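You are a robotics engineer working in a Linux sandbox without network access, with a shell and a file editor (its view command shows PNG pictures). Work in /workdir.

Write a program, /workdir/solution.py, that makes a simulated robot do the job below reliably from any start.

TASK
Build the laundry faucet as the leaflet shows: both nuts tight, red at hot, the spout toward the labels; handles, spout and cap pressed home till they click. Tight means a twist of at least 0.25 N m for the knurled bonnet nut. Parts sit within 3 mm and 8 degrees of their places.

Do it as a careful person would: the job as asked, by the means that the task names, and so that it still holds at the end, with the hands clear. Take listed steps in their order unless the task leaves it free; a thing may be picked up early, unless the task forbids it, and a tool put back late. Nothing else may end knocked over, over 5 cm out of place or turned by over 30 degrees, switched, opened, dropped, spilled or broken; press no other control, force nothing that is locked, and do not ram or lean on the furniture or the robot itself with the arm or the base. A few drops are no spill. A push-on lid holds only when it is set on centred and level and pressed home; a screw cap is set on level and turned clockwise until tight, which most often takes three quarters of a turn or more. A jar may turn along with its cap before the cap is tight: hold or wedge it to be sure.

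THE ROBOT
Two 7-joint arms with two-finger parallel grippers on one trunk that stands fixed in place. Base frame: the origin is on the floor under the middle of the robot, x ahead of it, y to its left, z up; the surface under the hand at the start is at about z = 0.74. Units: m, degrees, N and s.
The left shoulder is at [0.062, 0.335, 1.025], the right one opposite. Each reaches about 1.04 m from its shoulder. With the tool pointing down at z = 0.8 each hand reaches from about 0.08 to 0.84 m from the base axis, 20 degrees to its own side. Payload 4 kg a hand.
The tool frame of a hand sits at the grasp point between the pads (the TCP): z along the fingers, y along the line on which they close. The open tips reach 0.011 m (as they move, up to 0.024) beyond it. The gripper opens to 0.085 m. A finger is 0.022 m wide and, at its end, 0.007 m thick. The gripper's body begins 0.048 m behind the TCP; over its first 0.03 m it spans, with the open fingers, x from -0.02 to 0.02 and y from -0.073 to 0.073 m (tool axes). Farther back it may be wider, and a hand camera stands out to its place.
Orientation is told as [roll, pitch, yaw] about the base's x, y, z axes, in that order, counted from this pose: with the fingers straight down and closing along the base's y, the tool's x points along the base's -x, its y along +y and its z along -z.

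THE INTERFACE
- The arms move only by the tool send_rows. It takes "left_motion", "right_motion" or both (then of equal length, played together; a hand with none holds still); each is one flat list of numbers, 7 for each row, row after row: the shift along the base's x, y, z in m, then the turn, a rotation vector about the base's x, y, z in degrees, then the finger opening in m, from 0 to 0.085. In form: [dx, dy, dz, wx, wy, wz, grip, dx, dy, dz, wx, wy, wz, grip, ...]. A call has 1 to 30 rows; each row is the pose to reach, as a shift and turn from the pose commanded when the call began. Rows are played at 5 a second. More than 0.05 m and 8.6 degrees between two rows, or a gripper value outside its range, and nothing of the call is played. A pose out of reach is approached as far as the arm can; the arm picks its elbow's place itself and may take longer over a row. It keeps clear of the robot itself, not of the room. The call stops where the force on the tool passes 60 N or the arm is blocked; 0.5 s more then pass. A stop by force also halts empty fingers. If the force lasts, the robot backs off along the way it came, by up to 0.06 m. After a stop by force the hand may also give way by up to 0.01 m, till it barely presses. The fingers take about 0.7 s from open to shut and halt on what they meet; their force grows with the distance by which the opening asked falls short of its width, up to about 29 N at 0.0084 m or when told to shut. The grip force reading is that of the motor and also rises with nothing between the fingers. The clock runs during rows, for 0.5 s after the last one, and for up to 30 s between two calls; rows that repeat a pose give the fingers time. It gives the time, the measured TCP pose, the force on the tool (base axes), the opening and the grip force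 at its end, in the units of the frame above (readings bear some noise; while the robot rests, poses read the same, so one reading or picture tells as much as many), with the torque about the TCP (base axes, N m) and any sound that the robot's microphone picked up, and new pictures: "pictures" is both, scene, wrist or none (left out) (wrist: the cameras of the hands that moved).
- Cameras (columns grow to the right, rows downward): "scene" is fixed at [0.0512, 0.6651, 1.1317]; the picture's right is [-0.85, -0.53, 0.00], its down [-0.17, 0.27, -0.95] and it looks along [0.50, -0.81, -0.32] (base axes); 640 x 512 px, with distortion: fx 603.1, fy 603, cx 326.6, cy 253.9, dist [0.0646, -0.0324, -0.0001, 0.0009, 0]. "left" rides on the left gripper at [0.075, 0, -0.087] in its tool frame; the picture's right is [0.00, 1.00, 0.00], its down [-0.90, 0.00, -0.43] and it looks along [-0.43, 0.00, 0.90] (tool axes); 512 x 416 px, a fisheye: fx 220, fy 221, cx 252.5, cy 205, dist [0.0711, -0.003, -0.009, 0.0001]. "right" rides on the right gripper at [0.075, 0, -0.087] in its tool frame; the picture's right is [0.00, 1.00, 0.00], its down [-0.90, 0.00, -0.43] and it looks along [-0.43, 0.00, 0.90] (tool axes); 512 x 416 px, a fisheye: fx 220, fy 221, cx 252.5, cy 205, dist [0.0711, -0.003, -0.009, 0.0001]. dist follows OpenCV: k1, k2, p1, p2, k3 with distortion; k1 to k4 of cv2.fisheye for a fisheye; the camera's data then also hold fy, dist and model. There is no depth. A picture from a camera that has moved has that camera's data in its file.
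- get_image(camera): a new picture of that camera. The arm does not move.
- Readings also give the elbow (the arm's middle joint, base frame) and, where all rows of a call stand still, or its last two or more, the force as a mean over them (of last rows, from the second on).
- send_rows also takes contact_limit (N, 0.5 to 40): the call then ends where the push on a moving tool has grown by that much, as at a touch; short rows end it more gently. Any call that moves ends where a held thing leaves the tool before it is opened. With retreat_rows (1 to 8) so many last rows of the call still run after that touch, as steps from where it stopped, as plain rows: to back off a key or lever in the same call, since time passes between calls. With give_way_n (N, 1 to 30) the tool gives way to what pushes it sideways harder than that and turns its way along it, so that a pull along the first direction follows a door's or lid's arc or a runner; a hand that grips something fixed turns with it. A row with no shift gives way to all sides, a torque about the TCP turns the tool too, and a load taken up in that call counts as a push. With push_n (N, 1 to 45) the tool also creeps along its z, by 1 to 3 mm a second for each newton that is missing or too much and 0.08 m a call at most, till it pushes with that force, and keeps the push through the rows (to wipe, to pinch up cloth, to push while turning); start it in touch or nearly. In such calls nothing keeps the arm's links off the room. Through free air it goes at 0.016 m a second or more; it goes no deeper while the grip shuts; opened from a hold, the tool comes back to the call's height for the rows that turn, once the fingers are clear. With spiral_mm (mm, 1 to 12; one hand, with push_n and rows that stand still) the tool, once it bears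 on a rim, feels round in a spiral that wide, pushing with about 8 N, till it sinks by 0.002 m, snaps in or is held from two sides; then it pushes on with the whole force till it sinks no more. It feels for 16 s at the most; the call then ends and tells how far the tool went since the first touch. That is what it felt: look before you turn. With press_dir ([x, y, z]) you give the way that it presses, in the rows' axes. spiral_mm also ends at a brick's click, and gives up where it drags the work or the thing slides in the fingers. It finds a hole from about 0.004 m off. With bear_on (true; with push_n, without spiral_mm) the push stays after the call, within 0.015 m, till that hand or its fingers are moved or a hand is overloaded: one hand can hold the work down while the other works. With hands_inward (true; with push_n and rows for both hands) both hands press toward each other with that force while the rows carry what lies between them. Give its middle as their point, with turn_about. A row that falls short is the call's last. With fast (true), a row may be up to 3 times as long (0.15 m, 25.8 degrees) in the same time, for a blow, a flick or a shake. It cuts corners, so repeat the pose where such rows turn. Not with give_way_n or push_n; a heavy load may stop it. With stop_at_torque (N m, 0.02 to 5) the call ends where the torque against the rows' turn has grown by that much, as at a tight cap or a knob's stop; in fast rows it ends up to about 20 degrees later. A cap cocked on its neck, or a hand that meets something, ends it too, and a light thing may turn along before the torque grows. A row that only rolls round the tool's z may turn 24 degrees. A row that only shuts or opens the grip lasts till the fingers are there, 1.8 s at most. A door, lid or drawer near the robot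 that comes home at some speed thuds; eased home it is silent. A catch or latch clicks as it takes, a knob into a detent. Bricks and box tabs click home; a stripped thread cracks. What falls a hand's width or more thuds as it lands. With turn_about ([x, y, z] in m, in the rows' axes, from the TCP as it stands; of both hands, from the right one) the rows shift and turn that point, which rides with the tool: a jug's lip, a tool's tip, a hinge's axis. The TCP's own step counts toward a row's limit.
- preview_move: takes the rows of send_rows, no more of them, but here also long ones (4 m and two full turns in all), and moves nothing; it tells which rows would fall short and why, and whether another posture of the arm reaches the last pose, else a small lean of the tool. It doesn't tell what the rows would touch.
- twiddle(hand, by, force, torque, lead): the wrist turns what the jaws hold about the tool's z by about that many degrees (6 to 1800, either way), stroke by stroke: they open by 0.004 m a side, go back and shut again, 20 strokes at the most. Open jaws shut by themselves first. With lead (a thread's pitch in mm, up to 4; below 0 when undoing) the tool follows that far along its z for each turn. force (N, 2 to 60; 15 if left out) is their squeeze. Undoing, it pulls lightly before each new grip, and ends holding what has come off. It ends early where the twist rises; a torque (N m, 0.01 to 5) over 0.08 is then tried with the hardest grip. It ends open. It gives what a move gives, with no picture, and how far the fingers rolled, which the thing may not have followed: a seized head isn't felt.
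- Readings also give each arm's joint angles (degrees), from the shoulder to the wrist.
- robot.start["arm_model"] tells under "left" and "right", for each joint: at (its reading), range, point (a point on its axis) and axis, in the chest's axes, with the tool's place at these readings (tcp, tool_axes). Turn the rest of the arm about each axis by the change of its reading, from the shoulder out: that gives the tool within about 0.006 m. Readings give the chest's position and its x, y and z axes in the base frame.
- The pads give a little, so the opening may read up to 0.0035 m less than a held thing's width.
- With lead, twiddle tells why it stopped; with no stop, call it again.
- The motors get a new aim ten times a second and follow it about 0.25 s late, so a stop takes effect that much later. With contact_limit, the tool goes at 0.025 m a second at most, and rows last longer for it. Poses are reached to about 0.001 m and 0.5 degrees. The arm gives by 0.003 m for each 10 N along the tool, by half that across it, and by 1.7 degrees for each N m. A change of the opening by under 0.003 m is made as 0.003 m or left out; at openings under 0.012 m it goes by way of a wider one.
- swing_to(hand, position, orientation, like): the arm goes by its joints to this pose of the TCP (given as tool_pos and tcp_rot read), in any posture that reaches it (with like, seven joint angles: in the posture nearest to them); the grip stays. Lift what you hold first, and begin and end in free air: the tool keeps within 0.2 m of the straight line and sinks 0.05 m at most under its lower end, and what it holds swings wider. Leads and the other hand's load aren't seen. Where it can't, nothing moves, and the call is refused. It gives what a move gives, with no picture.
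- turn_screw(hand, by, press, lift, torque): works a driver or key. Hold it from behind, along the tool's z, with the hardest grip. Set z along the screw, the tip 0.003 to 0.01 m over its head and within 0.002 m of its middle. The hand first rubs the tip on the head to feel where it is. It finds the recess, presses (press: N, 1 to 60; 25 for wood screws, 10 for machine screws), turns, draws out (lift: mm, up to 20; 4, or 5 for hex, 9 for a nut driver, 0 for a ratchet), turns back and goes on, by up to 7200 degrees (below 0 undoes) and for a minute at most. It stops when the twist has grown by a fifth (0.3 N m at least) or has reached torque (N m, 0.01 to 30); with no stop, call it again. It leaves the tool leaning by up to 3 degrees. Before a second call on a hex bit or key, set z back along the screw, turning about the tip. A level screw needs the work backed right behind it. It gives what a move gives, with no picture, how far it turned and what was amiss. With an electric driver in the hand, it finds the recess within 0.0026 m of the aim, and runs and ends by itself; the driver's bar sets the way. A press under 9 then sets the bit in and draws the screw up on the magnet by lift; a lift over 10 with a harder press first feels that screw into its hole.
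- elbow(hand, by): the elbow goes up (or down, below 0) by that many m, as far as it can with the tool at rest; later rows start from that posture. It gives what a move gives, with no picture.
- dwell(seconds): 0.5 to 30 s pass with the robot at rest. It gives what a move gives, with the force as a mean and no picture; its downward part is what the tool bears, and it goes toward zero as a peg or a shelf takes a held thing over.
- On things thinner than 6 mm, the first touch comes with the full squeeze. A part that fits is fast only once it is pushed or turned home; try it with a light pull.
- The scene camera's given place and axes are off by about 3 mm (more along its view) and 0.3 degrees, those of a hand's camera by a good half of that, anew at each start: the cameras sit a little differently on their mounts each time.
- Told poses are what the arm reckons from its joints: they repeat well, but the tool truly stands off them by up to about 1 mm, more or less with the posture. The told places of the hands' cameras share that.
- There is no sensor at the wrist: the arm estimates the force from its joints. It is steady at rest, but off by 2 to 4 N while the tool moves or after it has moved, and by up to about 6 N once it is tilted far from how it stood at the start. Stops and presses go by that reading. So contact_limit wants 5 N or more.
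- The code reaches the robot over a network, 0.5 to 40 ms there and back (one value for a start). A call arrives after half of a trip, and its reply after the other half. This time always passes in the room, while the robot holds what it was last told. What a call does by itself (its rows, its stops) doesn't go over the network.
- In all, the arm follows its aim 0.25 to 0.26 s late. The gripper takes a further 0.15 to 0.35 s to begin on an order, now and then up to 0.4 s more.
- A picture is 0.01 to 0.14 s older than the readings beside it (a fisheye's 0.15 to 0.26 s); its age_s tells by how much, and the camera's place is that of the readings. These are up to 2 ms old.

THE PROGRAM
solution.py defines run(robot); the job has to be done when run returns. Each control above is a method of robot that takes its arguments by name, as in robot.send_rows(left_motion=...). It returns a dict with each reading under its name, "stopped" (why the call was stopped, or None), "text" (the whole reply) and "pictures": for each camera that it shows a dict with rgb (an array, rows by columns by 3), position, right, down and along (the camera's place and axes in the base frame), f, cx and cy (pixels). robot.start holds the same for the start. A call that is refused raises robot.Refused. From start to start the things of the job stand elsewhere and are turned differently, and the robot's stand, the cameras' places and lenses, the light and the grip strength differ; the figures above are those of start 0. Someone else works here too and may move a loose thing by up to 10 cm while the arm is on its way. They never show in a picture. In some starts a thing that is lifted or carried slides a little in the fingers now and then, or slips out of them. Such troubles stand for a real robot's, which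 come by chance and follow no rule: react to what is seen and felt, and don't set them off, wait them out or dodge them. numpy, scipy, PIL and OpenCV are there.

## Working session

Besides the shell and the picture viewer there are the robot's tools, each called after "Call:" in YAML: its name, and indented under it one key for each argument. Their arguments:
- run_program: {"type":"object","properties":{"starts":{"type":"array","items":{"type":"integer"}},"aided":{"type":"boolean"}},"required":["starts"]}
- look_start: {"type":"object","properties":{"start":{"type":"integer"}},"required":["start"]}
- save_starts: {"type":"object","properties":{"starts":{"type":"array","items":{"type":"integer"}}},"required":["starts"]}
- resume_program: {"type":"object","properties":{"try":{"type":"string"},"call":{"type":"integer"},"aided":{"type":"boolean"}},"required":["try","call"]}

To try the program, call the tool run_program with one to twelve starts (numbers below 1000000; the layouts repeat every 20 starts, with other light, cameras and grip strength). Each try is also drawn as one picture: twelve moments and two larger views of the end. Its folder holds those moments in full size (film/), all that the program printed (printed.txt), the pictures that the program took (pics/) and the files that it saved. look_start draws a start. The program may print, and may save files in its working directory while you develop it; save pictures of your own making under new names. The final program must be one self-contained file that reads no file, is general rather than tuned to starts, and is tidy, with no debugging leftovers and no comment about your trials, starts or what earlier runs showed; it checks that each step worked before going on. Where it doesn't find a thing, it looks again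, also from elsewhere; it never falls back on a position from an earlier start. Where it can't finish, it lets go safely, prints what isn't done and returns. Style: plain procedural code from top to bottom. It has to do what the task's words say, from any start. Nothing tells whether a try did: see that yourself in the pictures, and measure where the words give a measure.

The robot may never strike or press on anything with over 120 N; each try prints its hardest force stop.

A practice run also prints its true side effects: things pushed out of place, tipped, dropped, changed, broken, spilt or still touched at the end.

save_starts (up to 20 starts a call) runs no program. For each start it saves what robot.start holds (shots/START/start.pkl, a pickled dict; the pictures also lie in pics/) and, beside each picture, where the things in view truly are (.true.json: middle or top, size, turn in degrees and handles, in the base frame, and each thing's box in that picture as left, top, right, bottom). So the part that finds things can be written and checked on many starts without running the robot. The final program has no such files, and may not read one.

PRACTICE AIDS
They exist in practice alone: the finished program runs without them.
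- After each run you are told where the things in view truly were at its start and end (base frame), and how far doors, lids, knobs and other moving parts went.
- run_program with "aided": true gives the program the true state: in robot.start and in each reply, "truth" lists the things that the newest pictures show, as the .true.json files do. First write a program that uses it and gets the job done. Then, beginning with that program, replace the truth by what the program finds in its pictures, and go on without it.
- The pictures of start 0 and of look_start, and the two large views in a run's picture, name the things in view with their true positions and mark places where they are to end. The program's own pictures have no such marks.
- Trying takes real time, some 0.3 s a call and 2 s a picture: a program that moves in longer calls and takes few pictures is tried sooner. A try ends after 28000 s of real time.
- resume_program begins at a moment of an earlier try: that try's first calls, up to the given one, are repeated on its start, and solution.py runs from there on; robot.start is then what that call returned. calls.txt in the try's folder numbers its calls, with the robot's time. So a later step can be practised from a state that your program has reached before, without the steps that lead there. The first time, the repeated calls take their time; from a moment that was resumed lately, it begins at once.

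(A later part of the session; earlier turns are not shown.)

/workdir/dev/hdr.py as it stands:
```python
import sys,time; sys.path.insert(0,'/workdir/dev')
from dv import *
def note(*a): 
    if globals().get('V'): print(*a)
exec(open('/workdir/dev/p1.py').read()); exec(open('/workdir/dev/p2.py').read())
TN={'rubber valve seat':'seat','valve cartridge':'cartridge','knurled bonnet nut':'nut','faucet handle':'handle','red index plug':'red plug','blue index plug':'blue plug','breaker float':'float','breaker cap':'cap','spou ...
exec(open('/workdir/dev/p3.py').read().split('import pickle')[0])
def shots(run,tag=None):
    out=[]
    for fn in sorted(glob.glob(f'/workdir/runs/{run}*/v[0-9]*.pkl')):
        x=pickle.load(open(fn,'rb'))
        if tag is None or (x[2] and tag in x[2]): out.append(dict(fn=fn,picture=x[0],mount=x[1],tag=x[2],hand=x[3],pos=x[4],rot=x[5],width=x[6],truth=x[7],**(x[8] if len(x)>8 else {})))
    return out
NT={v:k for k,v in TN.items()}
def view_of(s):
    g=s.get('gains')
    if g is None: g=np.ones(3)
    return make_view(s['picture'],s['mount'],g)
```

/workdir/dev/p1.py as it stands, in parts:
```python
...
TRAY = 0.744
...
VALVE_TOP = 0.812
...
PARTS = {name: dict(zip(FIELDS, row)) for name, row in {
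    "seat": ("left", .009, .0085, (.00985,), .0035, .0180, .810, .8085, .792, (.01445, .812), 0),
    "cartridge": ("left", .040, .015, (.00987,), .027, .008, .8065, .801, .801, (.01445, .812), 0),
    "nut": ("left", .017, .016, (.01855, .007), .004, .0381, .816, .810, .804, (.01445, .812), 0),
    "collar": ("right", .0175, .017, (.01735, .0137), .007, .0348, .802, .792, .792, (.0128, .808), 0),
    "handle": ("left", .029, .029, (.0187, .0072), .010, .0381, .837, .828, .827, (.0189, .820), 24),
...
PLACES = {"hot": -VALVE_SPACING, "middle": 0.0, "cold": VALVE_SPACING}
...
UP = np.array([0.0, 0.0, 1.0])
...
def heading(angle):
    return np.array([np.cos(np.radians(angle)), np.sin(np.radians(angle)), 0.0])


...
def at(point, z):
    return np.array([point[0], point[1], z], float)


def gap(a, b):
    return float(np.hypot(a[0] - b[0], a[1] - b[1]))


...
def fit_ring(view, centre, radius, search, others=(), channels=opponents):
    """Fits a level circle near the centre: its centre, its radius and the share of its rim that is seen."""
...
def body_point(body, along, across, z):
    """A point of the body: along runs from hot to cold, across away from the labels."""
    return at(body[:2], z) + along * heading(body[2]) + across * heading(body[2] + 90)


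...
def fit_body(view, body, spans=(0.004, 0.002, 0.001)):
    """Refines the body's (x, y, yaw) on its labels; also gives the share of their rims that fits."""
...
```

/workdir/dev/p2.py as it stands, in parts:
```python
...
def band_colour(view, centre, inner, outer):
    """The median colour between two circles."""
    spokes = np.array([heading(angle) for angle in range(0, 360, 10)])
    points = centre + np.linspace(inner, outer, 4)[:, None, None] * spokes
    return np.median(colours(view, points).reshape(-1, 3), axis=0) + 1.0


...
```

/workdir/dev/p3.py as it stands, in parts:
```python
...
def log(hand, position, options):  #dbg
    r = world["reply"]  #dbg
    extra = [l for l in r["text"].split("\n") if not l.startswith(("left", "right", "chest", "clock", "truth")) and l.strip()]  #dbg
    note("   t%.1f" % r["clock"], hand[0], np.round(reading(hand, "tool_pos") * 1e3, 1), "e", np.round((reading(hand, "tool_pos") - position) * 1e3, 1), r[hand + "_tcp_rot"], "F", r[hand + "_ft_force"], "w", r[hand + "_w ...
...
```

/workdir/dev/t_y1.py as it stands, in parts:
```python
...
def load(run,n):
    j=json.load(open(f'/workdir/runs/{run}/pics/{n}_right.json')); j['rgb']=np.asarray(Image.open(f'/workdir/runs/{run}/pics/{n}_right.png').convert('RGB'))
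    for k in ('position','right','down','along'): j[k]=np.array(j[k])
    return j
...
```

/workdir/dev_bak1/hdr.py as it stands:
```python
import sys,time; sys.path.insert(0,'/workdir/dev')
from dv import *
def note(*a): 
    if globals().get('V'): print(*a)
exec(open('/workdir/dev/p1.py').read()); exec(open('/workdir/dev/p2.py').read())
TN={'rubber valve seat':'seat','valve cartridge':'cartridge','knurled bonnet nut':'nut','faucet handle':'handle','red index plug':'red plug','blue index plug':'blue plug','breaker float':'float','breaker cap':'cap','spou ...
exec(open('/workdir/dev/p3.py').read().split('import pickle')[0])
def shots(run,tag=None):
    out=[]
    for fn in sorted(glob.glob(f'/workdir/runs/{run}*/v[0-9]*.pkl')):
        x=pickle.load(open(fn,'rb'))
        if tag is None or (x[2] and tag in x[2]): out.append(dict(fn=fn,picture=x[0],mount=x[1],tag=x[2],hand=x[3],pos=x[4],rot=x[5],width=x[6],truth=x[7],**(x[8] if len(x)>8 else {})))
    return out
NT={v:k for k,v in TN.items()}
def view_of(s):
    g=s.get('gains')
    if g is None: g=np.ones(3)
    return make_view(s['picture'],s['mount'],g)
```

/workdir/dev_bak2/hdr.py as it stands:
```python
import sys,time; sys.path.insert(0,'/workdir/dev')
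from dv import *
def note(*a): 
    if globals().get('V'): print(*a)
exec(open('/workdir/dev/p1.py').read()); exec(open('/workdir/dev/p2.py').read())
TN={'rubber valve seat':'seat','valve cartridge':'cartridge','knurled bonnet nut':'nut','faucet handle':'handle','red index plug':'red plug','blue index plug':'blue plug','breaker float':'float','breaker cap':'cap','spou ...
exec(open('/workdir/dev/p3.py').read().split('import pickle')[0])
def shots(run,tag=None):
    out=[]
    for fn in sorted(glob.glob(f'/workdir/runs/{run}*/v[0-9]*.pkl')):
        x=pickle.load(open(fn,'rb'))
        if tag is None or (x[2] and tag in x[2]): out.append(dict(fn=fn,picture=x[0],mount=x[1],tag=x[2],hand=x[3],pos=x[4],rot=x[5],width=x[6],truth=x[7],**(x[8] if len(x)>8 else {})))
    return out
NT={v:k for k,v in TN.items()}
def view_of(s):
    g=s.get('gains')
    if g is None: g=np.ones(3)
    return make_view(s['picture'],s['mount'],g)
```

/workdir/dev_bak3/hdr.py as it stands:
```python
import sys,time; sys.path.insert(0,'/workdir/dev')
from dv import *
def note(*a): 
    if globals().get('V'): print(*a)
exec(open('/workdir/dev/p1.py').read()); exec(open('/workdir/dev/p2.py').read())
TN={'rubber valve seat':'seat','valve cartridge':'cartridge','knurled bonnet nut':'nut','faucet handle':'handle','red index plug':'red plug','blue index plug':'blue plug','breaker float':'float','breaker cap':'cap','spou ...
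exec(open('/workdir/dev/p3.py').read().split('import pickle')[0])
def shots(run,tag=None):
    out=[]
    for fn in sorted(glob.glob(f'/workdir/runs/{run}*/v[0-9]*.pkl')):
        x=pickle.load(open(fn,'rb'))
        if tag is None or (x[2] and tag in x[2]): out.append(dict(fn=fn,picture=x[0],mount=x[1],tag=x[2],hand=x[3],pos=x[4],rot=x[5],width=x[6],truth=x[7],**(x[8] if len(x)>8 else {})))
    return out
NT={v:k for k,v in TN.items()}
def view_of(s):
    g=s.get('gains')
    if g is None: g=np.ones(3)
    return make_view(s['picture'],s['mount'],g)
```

View /workdir/dev/o.png

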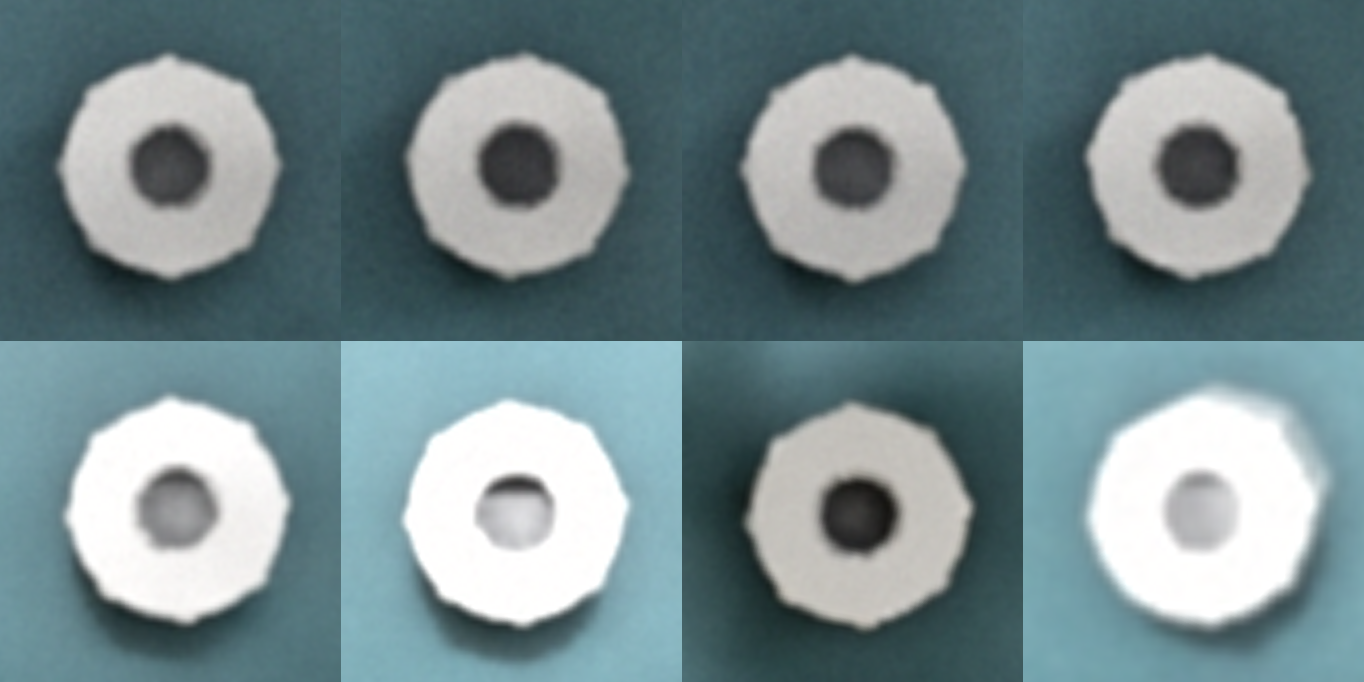

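```bash
cd /workdir && cat > dev/t_z2.py <<'E'
exec(open('/workdir/dev/hdr.py').read())
from multiprocessing import Pool
def feats(s):
    v=view_of(s); out=[]
    for t in s['truth'] or []:
        name=TN.get(t['name'])
        if not name or t['tilt']>3 or t['centre'][2]>0.79 : continue
        part=PARTS[name]
        if part['hand']!=s['hand']: continue
        c=np.array(t['centre'],float)
        if name=='spout':
            c=c[:2]+0.0618*heading(t['yaw']+90)[:2]
        c=at(c,TRAY+part['level']); d=gap(c,v['origin'])
        close='close' in s['tag']
        if d>(0.02 if close else 0.16): continue
        c,r,sh=fit_ring(v,c,part['radii'][0],0.003,part['radii'][1:])
        if sh<0.3 and not close: continue
        R=max(part['radii'])
        core=band_colour(v,c,0.0005,min(0.33*R,0.0045)); rim=band_colour(v,c,.78*R,.92*R); ar=band_colour(v,c,R+.006,R+.016); gr=band_colour(v,c-part['level']*UP,R+.008,R+.022)
        out.append((name,close,s['fn'][14:],r-part['radii'][0],sh,core,rim,ar,gr))
    return out
if __name__=='__main__':
    import pickle
    S=[s for r in sys.argv[1:] for s in shots(r) if s['tag'] and s['truth'] and 'gains' in s and s['gains'] is not None and s['tag'].split()[-1] in('close','survey')]
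    with Pool(8) as p: R=sum(p.map(feats,S),[])
    pickle.dump(R,open('/workdir/dev/feats.pkl','wb')); print(len(S),len(R))
E
python3 dev/t_z2.py 008 009 010 011 012 013 014 015 016 017 019 031
cat > dev/t_z3.py <<'E'
import pickle,numpy as np
exec(open('/workdir/dev/hdr.py').read())
R=pickle.load(open('/workdir/dev/feats.pkl','rb'))
def q(x): x=np.sort(x); return ' '.join('%.2f'%v for v in (x[0],x[len(x)//50],x[len(x)//2],x[-1-len(x)//50],x[-1]))
for close in (True,False):
  print('CLOSE' if close else 'SURVEY')
  for name in PARTS:
    X=[r for r in R if r[0]==name and r[1]==close]
    if not X: continue
    core,rim,ar,gr=(np.array([r[i] for r in X]) for i in (5,6,7,8))
    print(name,len(X),'dr',q([r[3]*1e3 for r in X]),'| share',q([r[4] for r in X]),'| rimL',q(rim.mean(1)))
    if name=='seat': print('    rim/ar',q(rim.mean(1)/ar.mean(1)),'| core/ar',q(core.mean(1)/ar.mean(1)))
    else:
        print('    depth',q(core.mean(1)/rim.mean(1)),'| rim r',q(rim[:,0]/rim[:,1]),'| rim b',q(rim[:,2]/rim[:,1]))
        if name in('cartridge','float','red plug','blue plug'): print('    core r',q(core[:,0]/core[:,1]),'| core b',q(core[:,2]/core[:,1]))
gr=np.array([r[8] for r in R]); print('ground r',q(gr[:,0]/gr[:,1]),'b',q(gr[:,2]/gr[:,1]),'L',q(gr.mean(1)))
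E
python3 dev/t_z3.py
```

```text
1623 2758
CLOSE
seat 177 dr -0.22 -0.17 0.02 0.12 0.15 | share 0.63 0.70 0.93 1.00 1.00 | rimL 14.04 16.30 36.95 65.08 71.53
    rim/ar 0.30 0.31 0.40 0.45 0.46 | core/ar 0.10 0.12 0.35 0.45 0.50
cartridge 160 dr -0.01 0.02 0.15 0.33 0.35 | share 0.69 0.80 0.94 1.00 1.00 | rimL 93.76 103.63 190.48 253.72 255.65
    depth 0.61 0.65 0.76 0.86 0.87 | rim r 0.97 0.97 1.00 1.02 1.03 | rim b 0.94 0.94 0.98 1.02 1.02
    core r 1.00 1.06 1.21 1.33 1.34 | core b 0.30 0.31 0.40 0.46 0.50
nut 194 dr -0.10 -0.08 0.13 0.44 0.51 | share 0.66 0.67 0.78 0.87 0.91 | rimL 81.23 83.24 113.55 158.71 167.06
    depth 0.14 0.16 0.34 0.45 0.49 | rim r 0.97 0.98 1.00 1.03 1.04 | rim b 0.95 0.96 1.00 1.03 1.05
collar 76 dr -0.25 -0.24 0.00 0.22 0.25 | share 0.64 0.68 0.80 0.89 0.90 | rimL 78.07 80.25 107.73 132.69 159.37
    depth 0.50 0.51 0.60 0.68 0.71 | rim r 0.96 0.96 1.00 1.05 1.05 | rim b 0.93 0.95 0.98 1.02 1.03
handle 182 dr -0.02 0.04 0.21 0.44 0.49 | share 0.69 0.71 0.78 0.83 0.84 | rimL 127.29 140.83 208.87 254.19 255.80
    depth 0.21 0.27 0.54 0.73 0.83 | rim r 0.97 0.97 1.00 1.02 1.03 | rim b 0.96 0.97 1.00 1.03 1.04
red plug 78 dr -0.06 -0.04 0.09 0.24 0.24 | share 0.81 0.82 0.90 0.97 0.98 | rimL 71.90 72.99 96.04 121.06 150.01
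    depth 1.07 1.08 1.11 1.15 1.16 | rim r 2.26 2.39 2.52 2.70 2.71 | rim b 0.89 0.90 0.93 0.96 0.98
    core r 2.13 2.33 2.55 2.72 2.74 | core b 0.89 0.89 0.93 0.96 0.97
blue plug 70 dr -0.39 -0.38 -0.14 0.05 0.06 | share 0.63 0.66 0.81 0.91 0.91 | rimL 69.96 70.75 92.00 114.99 138.94
    depth 1.08 1.09 1.13 1.16 1.16 | rim r 0.57 0.57 0.61 0.65 0.66 | rim b 1.56 1.63 1.73 1.82 1.83
    core r 0.60 0.60 0.64 0.69 0.70 | core b 1.57 1.62 1.74 1.83 1.83
spout 73 dr -0.30 -0.30 -0.07 0.05 0.06 | share 0.98 0.98 1.00 1.00 1.00 | rimL 59.12 60.40 78.76 113.16 134.51
    depth 0.29 0.30 0.35 0.43 0.43 | rim r 0.98 0.98 1.02 1.07 1.07 | rim b 0.93 0.94 0.98 1.01 1.01
float 63 dr -0.10 -0.07 0.05 0.24 0.26 | share 0.84 0.86 0.96 1.00 1.00 | rimL 117.01 125.69 152.94 184.59 204.69
    depth 1.00 1.00 1.03 1.07 1.07 | rim r 1.07 1.14 1.17 1.19 1.19 | rim b 0.45 0.45 0.47 0.49 0.50
    core r 1.01 1.16 1.18 1.21 1.21 | core b 0.38 0.39 0.41 0.43 0.44
cap 62 dr -0.09 -0.09 0.03 0.22 0.22 | share 0.78 0.81 0.90 0.97 0.98 | rimL 111.04 112.35 146.81 182.57 204.50
    depth 0.64 0.68 0.74 0.84 0.86 | rim r 0.99 0.99 1.01 1.05 1.05 | rim b 0.93 0.94 0.97 1.00 1.00
SURVEY
seat 177 dr -0.51 -0.16 0.46 0.89 0.93 | share 0.38 0.42 0.60 0.81 0.87 | rimL 16.04 19.47 39.55 69.68 74.99
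    rim/ar 0.29 0.31 0.40 0.48 0.52 | core/ar 0.01 0.04 0.27 0.42 0.49
cartridge 206 dr -1.22 -0.69 0.12 0.50 0.68 | share 0.38 0.46 0.66 0.83 0.89 | rimL 63.34 90.85 152.20 238.24 251.36
    depth 0.22 0.34 0.59 1.11 1.22 | rim r 0.91 0.97 1.01 1.13 1.18 | rim b 0.70 0.76 0.94 1.00 1.01
    core r 1.09 1.13 1.28 1.43 1.60 | core b 0.10 0.30 0.46 0.59 0.65
nut 254 dr -0.20 -0.03 0.33 0.78 0.92 | share 0.36 0.48 0.66 0.84 0.89 | rimL 64.12 80.05 121.91 195.33 254.29
    depth 0.01 0.03 0.24 0.48 0.51 | rim r 0.96 0.97 1.00 1.03 1.04 | rim b 0.93 0.94 0.98 1.04 1.05
collar 62 dr -0.28 -0.27 0.06 0.50 0.50 | share 0.54 0.57 0.71 0.89 0.97 | rimL 81.16 83.33 117.50 177.61 178.96
    depth 0.27 0.28 0.46 0.58 0.58 | rim r 0.96 0.96 0.98 1.03 1.03 | rim b 0.94 0.94 0.98 1.01 1.01
handle 356 dr 0.09 0.17 0.44 0.85 1.02 | share 0.30 0.49 0.63 0.78 0.82 | rimL 140.39 150.01 206.11 255.78 255.96
    depth 0.16 0.22 0.46 0.67 0.74 | rim r 0.97 0.97 1.00 1.03 1.04 | rim b 0.94 0.96 1.00 1.04 1.05
red plug 103 dr -1.23 -1.21 -0.21 0.48 0.51 | share 0.47 0.50 0.60 0.87 0.93 | rimL 77.19 80.15 136.96 199.32 217.11
    depth 1.02 1.08 1.25 1.30 1.35 | rim r 1.18 1.22 1.42 2.24 2.33 | rim b 0.90 0.93 1.01 1.04 1.05
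    core r 1.00 1.09 1.37 2.93 3.00 | core b 0.84 0.87 1.01 1.04 1.05
blue plug 103 dr -1.37 -1.28 -0.65 -0.04 0.22 | share 0.41 0.46 0.59 0.88 0.91 | rimL 71.45 72.48 101.18 142.69 167.18
    depth 1.08 1.09 1.21 1.30 1.32 | rim r 0.57 0.58 0.71 0.83 0.85 | rim b 1.26 1.27 1.50 1.70 1.73
    core r 0.57 0.58 0.75 0.89 0.91 | core b 1.24 1.24 1.54 1.86 1.89
spout 91 dr -0.67 -0.49 0.39 0.61 0.65 | share 0.37 0.37 0.62 0.82 0.82 | rimL 82.12 83.18 130.62 205.78 218.47
    depth 0.25 0.26 0.41 0.95 1.06 | rim r 0.99 0.99 1.01 1.06 1.06 | rim b 0.93 0.93 0.97 1.00 1.00
float 141 dr -0.37 -0.28 0.06 0.47 0.55 | share 0.48 0.52 0.68 0.79 0.84 | rimL 102.02 120.72 147.32 183.54 212.95
    depth 0.96 0.97 1.05 1.12 1.13 | rim r 1.03 1.09 1.14 1.18 1.20 | rim b 0.47 0.49 0.54 0.69 0.72
    core r 1.00 1.10 1.19 1.25 1.26 | core b 0.32 0.32 0.39 0.60 0.64
cap 130 dr -0.34 -0.30 0.01 0.39 0.70 | share 0.43 0.47 0.64 0.83 0.90 | rimL 118.19 118.69 150.11 210.23 229.48
    depth 0.55 0.58 1.21 1.65 1.67 | rim r 0.96 0.98 1.00 1.04 1.04 | rim b 0.94 0.94 0.98 1.01 1.01
ground r 0.62 0.65 0.72 0.86 0.99 b 0.94 0.99 1.05 1.08 1.09 L 39.34 59.42 95.12 145.99 172.29
```

```bash
cd /workdir && python3 - <<'E'
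import glob,re,numpy as np,collections
D=collections.defaultdict(list)
for d in sorted(glob.glob('runs/*')):
    if not (13<=int(d[5:8])<=19 or int(d[5:8])==31): continue
    try: L=open(d+'/log.txt').read().split('\n')
    except: continue
    step=None; tag=None
    for l in L:
        if l.startswith('STEP'): step=' '.join(l.split()[1:-2])
        m=re.match(r'   shot \d+ (.*)',l)
        if m: tag=m.group(1)
        if l.startswith('  seat dark'): D['seat dark'].append((float(l.split()[-1]),d))
        if l.startswith('  body'): D['body share '+('found' if 'True' in l else 'notfound')+' '+tag].append((float(l.split()[-1]),d))
        if l.startswith('  check'): D['check share '+step].append((float(l.split()[-2]),d)); D['check dr '+step].append((float(l.split()[-3]),d))
        if l.startswith('  above'): D['above '+step].append((float(l.split()[1]),d))
        if l.startswith('  hover'): D['hover share '+step].append((float(l.split()[-1]),d))
        if l.startswith('  tube'): D['tube clarity'].append((float(l.split()[-1]),d))
        if l.startswith('  direction'):
            try: D['direction'].append((float(l.split()[-1]),d))
            except: print(d,l)
        if l.startswith('mount'): D['mount spread'].append((float(l.split()[-1]),d)); D['mount count'].append((min(eval(re.search(r'\[\d+, \d+, \d+, \d+\]',l).group(0))),d))
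        if l.startswith('  FOOT') and 'after' not in l: D['foot '+step].append((float(l.split()[-2])*1e3,d))
for k in sorted(D):
    x=sorted(D[k]); v=[a for a,_ in x]
    print('%-40s n=%3d'%(k,len(v)),' '.join('%.2f'%a for a in v[:3]),'..%.2f..'%v[len(v)//2],' '.join('%.2f'%a for a in v[-3:]),x[0][1][5:],x[-1][1][5:])
E
```

```text
above blue plug                          n= 56 0.28 0.31 0.32 ..0.50.. 0.92 0.95 0.96 031_start684 014_start116
above cap                                n= 48 0.52 0.53 0.53 ..0.67.. 0.80 0.82 0.82 014_start98 015_start113
above cartridge                          n=130 0.41 0.47 0.48 ..0.74.. 0.99 0.99 0.99 015_start112 031_start662
above collar                             n= 59 0.51 0.51 0.54 ..0.60.. 0.64 0.66 0.66 016_start144 017_start171
above float                              n= 48 0.53 0.54 0.58 ..0.70.. 0.77 0.77 0.78 031_start684 016_start159
above handle                             n=118 0.38 0.38 0.39 ..0.52.. 0.97 0.98 0.99 014_start104 017_start161
above nut                                n=154 0.39 0.41 0.42 ..0.60.. 0.99 1.00 1.00 014_start104 017_start136
above red plug                           n= 56 0.30 0.34 0.36 ..0.77.. 0.94 0.97 0.97 016_start156 016_start150
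above seat                               n=131 0.26 0.32 0.36 ..0.52.. 1.00 1.00 1.00 014_start108 019_start242
above spout                              n= 62 0.25 0.34 0.36 ..0.52.. 0.63 0.64 0.68 016_start159 016_start143
body share found blue plug aim           n= 45 0.59 0.61 0.62 ..0.80.. 0.93 0.95 0.95 015_start136 031_start638
body share found blue plug check         n= 46 0.54 0.63 0.64 ..0.80.. 0.94 0.94 0.95 031_start728 015_start113
body share found blue plug press         n= 46 0.59 0.61 0.66 ..0.79.. 0.95 0.95 0.97 031_start728 031_start638
body share found calibrate               n= 14 0.80 0.82 0.82 ..0.93.. 0.99 0.99 0.99 015_start113 031_start596
body share found cap aim                 n= 38 0.65 0.69 0.70 ..0.82.. 0.92 0.94 0.95 015_start111 016_start159
body share found cap check               n= 38 0.66 0.69 0.72 ..0.83.. 0.91 0.93 0.95 031_start554 015_start113
body share found cartridge aim           n= 98 0.58 0.58 0.59 ..0.76.. 0.95 0.95 0.97 017_start109 019_start242
body share found cartridge check         n= 96 0.56 0.58 0.58 ..0.73.. 0.93 0.93 0.93 016_start143 031_start596
body share found cartridge press         n= 97 0.49 0.55 0.57 ..0.72.. 0.93 0.93 0.96 016_start143 017_start161
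body share found collar aim              n= 49 0.76 0.79 0.80 ..0.92.. 0.98 0.99 0.99 015_start136 017_start177
body share found collar check            n= 49 0.78 0.80 0.81 ..0.95.. 0.99 0.99 0.99 031_start700 031_start512
body share found float aim               n= 38 0.67 0.70 0.72 ..0.84.. 0.93 0.94 0.97 031_start700 015_start113
body share found float check             n= 38 0.60 0.68 0.71 ..0.84.. 0.94 0.95 0.95 015_start111 017_start161
body share found handle aim              n= 98 0.49 0.50 0.61 ..0.76.. 0.95 0.95 0.97 015_start115 031_start662
body share found handle check            n= 95 0.46 0.53 0.53 ..0.73.. 0.94 0.94 0.99 031_start554 015_start108
body share found locate                  n=  5 0.88 0.90 0.95 ..0.95.. 0.95 0.97 0.99 015_start128 016_start148
body share found nut aim                 n= 98 0.55 0.56 0.57 ..0.73.. 0.93 0.95 0.97 016_start149 031_start662
body share found nut check               n=106 0.53 0.55 0.55 ..0.74.. 0.97 0.97 0.97 031_start554 031_start596
body share found nut tighten             n= 96 0.53 0.56 0.56 ..0.74.. 0.97 0.99 0.99 015_start115 019_start242
body share found red plug aim            n= 46 0.53 0.53 0.55 ..0.73.. 0.89 0.89 0.94 015_start115 016_start159
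body share found red plug check          n= 46 0.55 0.55 0.56 ..0.74.. 0.89 0.91 0.93 015_start111 016_start146
body share found red plug press          n= 46 0.56 0.59 0.60 ..0.76.. 0.91 0.94 0.95 031_start700 016_start159
body share found seat aim                n= 79 0.53 0.54 0.55 ..0.84.. 0.98 0.98 0.98 031_start554 031_start662
body share found seat check              n= 66 0.55 0.60 0.61 ..0.80.. 0.89 0.89 0.90 017_start171 031_start662
body share found seat press              n= 68 0.56 0.60 0.61 ..0.79.. 0.89 0.89 0.91 015_start128 015_start102
body share found spout aim               n= 52 0.62 0.63 0.64 ..0.78.. 0.88 0.89 0.91 031_start728 017_start161
body share found spout check             n= 45 0.69 0.70 0.72 ..0.86.. 0.96 0.96 0.96 016_start158 015_start113
body share found spout direction         n= 94 0.72 0.72 0.73 ..0.88.. 0.95 0.96 0.97 015_start115 015_start109
body share notfound blue plug aim        n= 11 0.64 0.66 0.69 ..0.76.. 0.78 0.81 0.89 031_start684 014_start105
body share notfound blue plug check      n= 10 0.67 0.68 0.69 ..0.74.. 0.76 0.90 0.91 014_start107 014_start103
body share notfound blue plug press      n= 10 0.62 0.66 0.70 ..0.74.. 0.82 0.83 0.91 014_start101 014_start103
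body share notfound calibrate            n=  6 0.55 0.94 0.94 ..0.94.. 0.94 0.98 0.98 014_start108 013_start96
body share notfound cap aim              n= 10 0.74 0.75 0.76 ..0.82.. 0.85 0.90 0.91 014_start98 014_start104
body share notfound cap check            n= 10 0.70 0.74 0.76 ..0.78.. 0.86 0.93 0.95 014_start100 014_start106
body share notfound cartridge aim        n= 32 0.55 0.58 0.60 ..0.78.. 0.92 0.93 0.98 014_start101 014_start102
body share notfound cartridge check      n= 35 0.56 0.61 0.62 ..0.70.. 0.91 0.91 0.91 014_start101 014_start98
body share notfound cartridge press      n=  1 0.63 ..0.63.. 0.63 017_start158 017_start158
body share notfound collar aim           n= 10 0.81 0.83 0.85 ..0.93.. 0.95 0.95 0.97 014_start101 014_start106
body share notfound collar check         n= 10 0.86 0.88 0.88 ..0.93.. 0.98 0.98 0.99 014_start101 014_start106
body share notfound float aim            n= 10 0.66 0.70 0.74 ..0.85.. 0.87 0.89 0.95 014_start100 014_start104
body share notfound float check          n= 10 0.70 0.71 0.73 ..0.85.. 0.90 0.91 0.94 014_start101 014_start104
body share notfound handle aim           n= 20 0.51 0.62 0.66 ..0.76.. 0.88 0.93 0.94 014_start101 014_start98
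body share notfound handle check         n= 20 0.55 0.60 0.61 ..0.73.. 0.82 0.85 0.93 014_start103 014_start106
body share notfound locate               n=  1 0.62 ..0.62.. 0.62 014_start108 014_start108
body share notfound nut aim              n= 56 0.55 0.65 0.66 ..0.82.. 0.95 0.95 0.97 014_start101 013_start78
body share notfound nut check            n= 23 0.53 0.57 0.59 ..0.72.. 0.93 0.95 0.97 014_start101 014_start102
body share notfound nut tighten          n=  2 0.61 0.66 ..0.66.. 0.61 0.66 015_start109 017_start158
body share notfound red plug aim         n= 10 0.57 0.67 0.68 ..0.72.. 0.87 0.90 0.92 014_start101 014_start106
body share notfound red plug check       n= 10 0.56 0.61 0.62 ..0.78.. 0.88 0.92 0.93 014_start98 014_start106
body share notfound red plug press       n= 10 0.55 0.61 0.63 ..0.78.. 0.81 0.94 0.96 014_start98 014_start106
body share notfound seat aim             n= 52 0.28 0.54 0.55 ..0.65.. 0.97 0.97 0.98 014_start108 013_start78
body share notfound seat check           n= 64 0.24 0.50 0.51 ..0.64.. 0.89 0.90 0.92 014_start108 013_start79
body share notfound seat press           n= 62 0.47 0.51 0.52 ..0.63.. 0.88 0.91 0.92 014_start101 013_start79
body share notfound spout aim            n= 10 0.68 0.73 0.76 ..0.81.. 0.84 0.87 0.97 014_start100 014_start103
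body share notfound spout check          n= 10 0.79 0.80 0.83 ..0.88.. 0.92 0.95 0.97 014_start107 014_start104
body share notfound spout direction      n= 10 0.80 0.80 0.80 ..0.83.. 0.89 0.92 0.92 014_start100 014_start106
check dr blue plug                       n= 56 -0.24 -0.20 -0.18 ..-0.06.. 0.05 0.07 0.09 014_start100 014_start104
check dr cap                             n= 48 0.05 0.10 0.11 ..0.34.. 0.46 0.47 0.49 017_start177 015_start108
check dr cartridge                       n=131 -0.69 0.05 0.09 ..0.24.. 1.26 1.27 1.29 014_start108 017_start172
check dr collar                          n= 59 -0.44 -0.44 -0.42 ..-0.24.. 0.27 0.29 0.34 014_start107 031_start684
check dr float                           n= 48 0.11 0.11 0.11 ..0.19.. 0.28 0.31 0.31 014_start105 031_start684
check dr handle                          n=115 -0.00 0.03 0.04 ..0.20.. 0.39 0.42 0.44 031_start596 017_start147
check dr nut                             n=128 -0.10 -0.06 0.09 ..0.73.. 1.31 1.34 1.38 014_start101 016_start140
check dr red plug                        n= 56 -0.20 -0.18 -0.18 ..-0.07.. 0.05 0.05 0.06 015_start115 015_start109
check dr spout                           n= 55 -0.36 -0.35 -0.30 ..-0.04.. 0.06 0.07 0.11 031_start684 017_start150
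check share blue plug                    n= 56 0.94 0.96 0.97 ..1.00.. 1.00 1.00 1.00 015_start114 031_start728
check share cap                          n= 48 0.51 0.54 0.56 ..0.69.. 0.78 0.81 0.81 031_start659 015_start115
check share cartridge                    n=131 0.38 0.51 0.52 ..0.90.. 1.00 1.00 1.00 014_start108 017_start177
check share collar                       n= 59 0.53 0.56 0.68 ..0.80.. 0.90 0.91 0.93 031_start728 017_start161
check share float                        n= 48 0.93 0.94 0.94 ..1.00.. 1.00 1.00 1.00 015_start115 031_start728
check share handle                       n=115 0.67 0.70 0.70 ..0.76.. 0.81 0.81 0.82 015_start111 017_start128
check share nut                          n=128 0.33 0.33 0.34 ..0.61.. 0.80 0.80 0.81 017_start158 014_start102
check share red plug                     n= 56 0.96 0.98 0.98 ..1.00.. 1.00 1.00 1.00 016_start146 031_start700
check share spout                        n= 55 0.81 0.97 0.97 ..1.00.. 1.00 1.00 1.00 016_start159 031_start728
direction                                n= 76 -14.00 -13.50 -13.50 ..-1.00.. 2.00 2.50 2.50 016_start158 015_start113
foot blue plug                           n= 56 847.80 848.50 848.70 ..849.30.. 854.80 855.00 855.00 014_start100 031_start684
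foot cap                                 n= 48 862.80 863.20 863.30 ..863.60.. 874.70 875.40 875.60 014_start100 014_start106
foot cartridge                           n=130 800.30 800.50 800.50 ..800.90.. 811.20 811.50 811.70 031_start662 014_start108
foot collar                              n= 59 791.70 791.80 791.80 ..792.00.. 792.30 792.30 808.30 017_start128 031_start638
foot float                               n= 48 861.90 861.90 861.90 ..862.40.. 874.90 875.20 875.30 014_start100 031_start554
foot handle                              n=118 827.30 827.80 827.80 ..828.20.. 839.40 839.60 840.80 015_start111 016_start148
foot nut                                 n=154 809.50 809.50 809.50 ..810.10.. 827.20 827.20 827.20 015_start117 013_start78
foot red plug                            n= 56 848.60 848.80 848.80 ..849.10.. 855.60 856.70 857.00 031_start596 015_start117
foot seat                                n=131 807.30 807.80 808.00 ..808.90.. 810.50 811.30 812.10 016_start148 014_start108
foot spout                               n= 56 793.10 793.30 793.30 ..793.70.. 810.10 812.20 814.80 017_start158 016_start150
hover share blue plug                    n= 56 0.64 0.67 0.68 ..0.82.. 0.91 0.92 0.92 031_start684 017_start171
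hover share cap                          n= 48 0.67 0.67 0.70 ..0.78.. 0.84 0.86 0.89 015_start112 017_start161
hover share cartridge                    n=130 0.44 0.48 0.52 ..0.66.. 0.79 0.80 0.81 015_start102 015_start113
hover share collar                       n= 61 0.79 0.81 0.83 ..0.89.. 0.98 0.99 0.99 015_start136 031_start575
hover share float                        n= 49 0.21 0.83 0.84 ..0.90.. 0.97 0.98 0.99 017_start161 014_start104
hover share handle                       n=117 0.21 0.61 0.64 ..0.78.. 0.86 0.87 0.90 031_start512 016_start146
hover share nut                          n=136 0.00 0.03 0.10 ..0.88.. 0.98 0.99 1.00 031_start728 031_start728
hover share red plug                     n= 56 0.71 0.74 0.77 ..0.89.. 0.93 0.94 0.94 014_start101 017_start172
hover share seat                         n=140 0.00 0.08 0.10 ..0.70.. 0.87 0.87 0.88 015_start111 016_start144
hover share spout                        n= 56 0.42 0.51 0.56 ..0.68.. 0.77 0.79 0.82 017_start128 017_start150
mount count                              n=130 133.00 138.00 139.00 ..150.00.. 152.00 152.00 152.00 031_start617 031_start700
mount spread                             n=130 0.12 0.13 0.13 ..0.18.. 0.24 0.25 0.26 017_start161 031_start638
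seat dark                                n=130 0.11 0.11 0.13 ..0.22.. 0.30 0.31 0.31 016_start144 017_start158
tube clarity                             n= 58 0.24 0.25 0.26 ..0.34.. 0.40 0.43 0.47 016_start148 015_start115
```

```bash
cd /workdir && cat > dev/t_z4.py <<'E'
exec(open('/workdir/dev/hdr.py').read())
import collections
rows=[]
for r in ('012','013','014','015','016','017','019','031'):
    last={}
    for s in shots(r,'seat'):
        if 'body' not in s or s['tag'] not in('seat aim','seat check') or not s['truth']: continue
        v=view_of(s); b=[t for t in s['truth'] if t['name']=='faucet body']
        if not b: continue
        body=np.array(b[0]['centre'][:2]+[b[0]['yaw']]); body=fit_body(v,body)[0]
        place=min(('hot','cold'),key=lambda p:gap(body_point(body,PLACES[p],0,0),v['origin']))
        w=body_point(body,PLACES[place],0,0.792+.0085)
        if gap(w,v['origin'])>0.01: continue
        brass=band_colour(v,at(w,VALVE_TOP),.0118,.0132); core=band_colour(v,w,.001,.007); mid=band_colour(v,w,.005,.008)
        key=(s['fn'][14:-9],place)
        if s['tag']=='seat aim': last[key]=(brass,core,mid)
        elif key in last: rows.append((key,last.pop(key),(brass,core,mid)))
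f=lambda x:x[1].mean()/x[0].mean()
A=np.array([[f(a),f(b),f(b)/f(a),a[0].mean(),a[2].mean()/a[0].mean(),b[2].mean()/b[0].mean(),a[1][0]/a[1][2],b[1][0]/b[1][2],a[2][0]/a[2][2],b[2][0]/b[2][2]] for _,a,b in rows])
for i,n in enumerate(('empty','seat','ratio','brass','mid empty','mid seat','core r/b empty','core r/b seat','mid r/b empty','mid r/b seat')): x=np.sort(A[:,i]); print(n,len(x),np.round(x[:4],2),np.round(np.median(x),2),np.round(x[-4:],2))
E
python3 dev/t_z4.py
```

```text
empty 136 [0.49 0.5  0.51 0.51] 0.59 [0.88 0.88 0.89 0.89]
seat 136 [0.11 0.11 0.13 0.13] 0.22 [0.3  0.3  0.31 0.31]
ratio 136 [0.14 0.15 0.15 0.15] 0.39 [0.53 0.53 0.53 0.54]
brass 136 [44.1  47.63 48.04 52.56] 100.04 [160.37 163.61 164.53 167.6 ]
mid empty 136 [0.37 0.37 0.38 0.38] 0.46 [0.65 0.65 0.65 0.65]
mid seat 136 [0.05 0.05 0.05 0.06] 0.18 [0.25 0.25 0.25 0.26]
core r/b empty 136 [0.94 0.94 0.94 0.94] 1.02 [1.14 1.15 1.17 1.22]
core r/b seat 136 [0.82 0.83 0.83 0.84] 0.94 [1.12 1.12 1.12 1.17]
mid r/b empty 136 [0.94 0.94 0.94 0.95] 1.03 [1.19 1.19 1.2  1.27]
mid r/b seat 136 [0.81 0.81 0.82 0.83] 0.94 [1.09 1.09 1.09 1.15]
```

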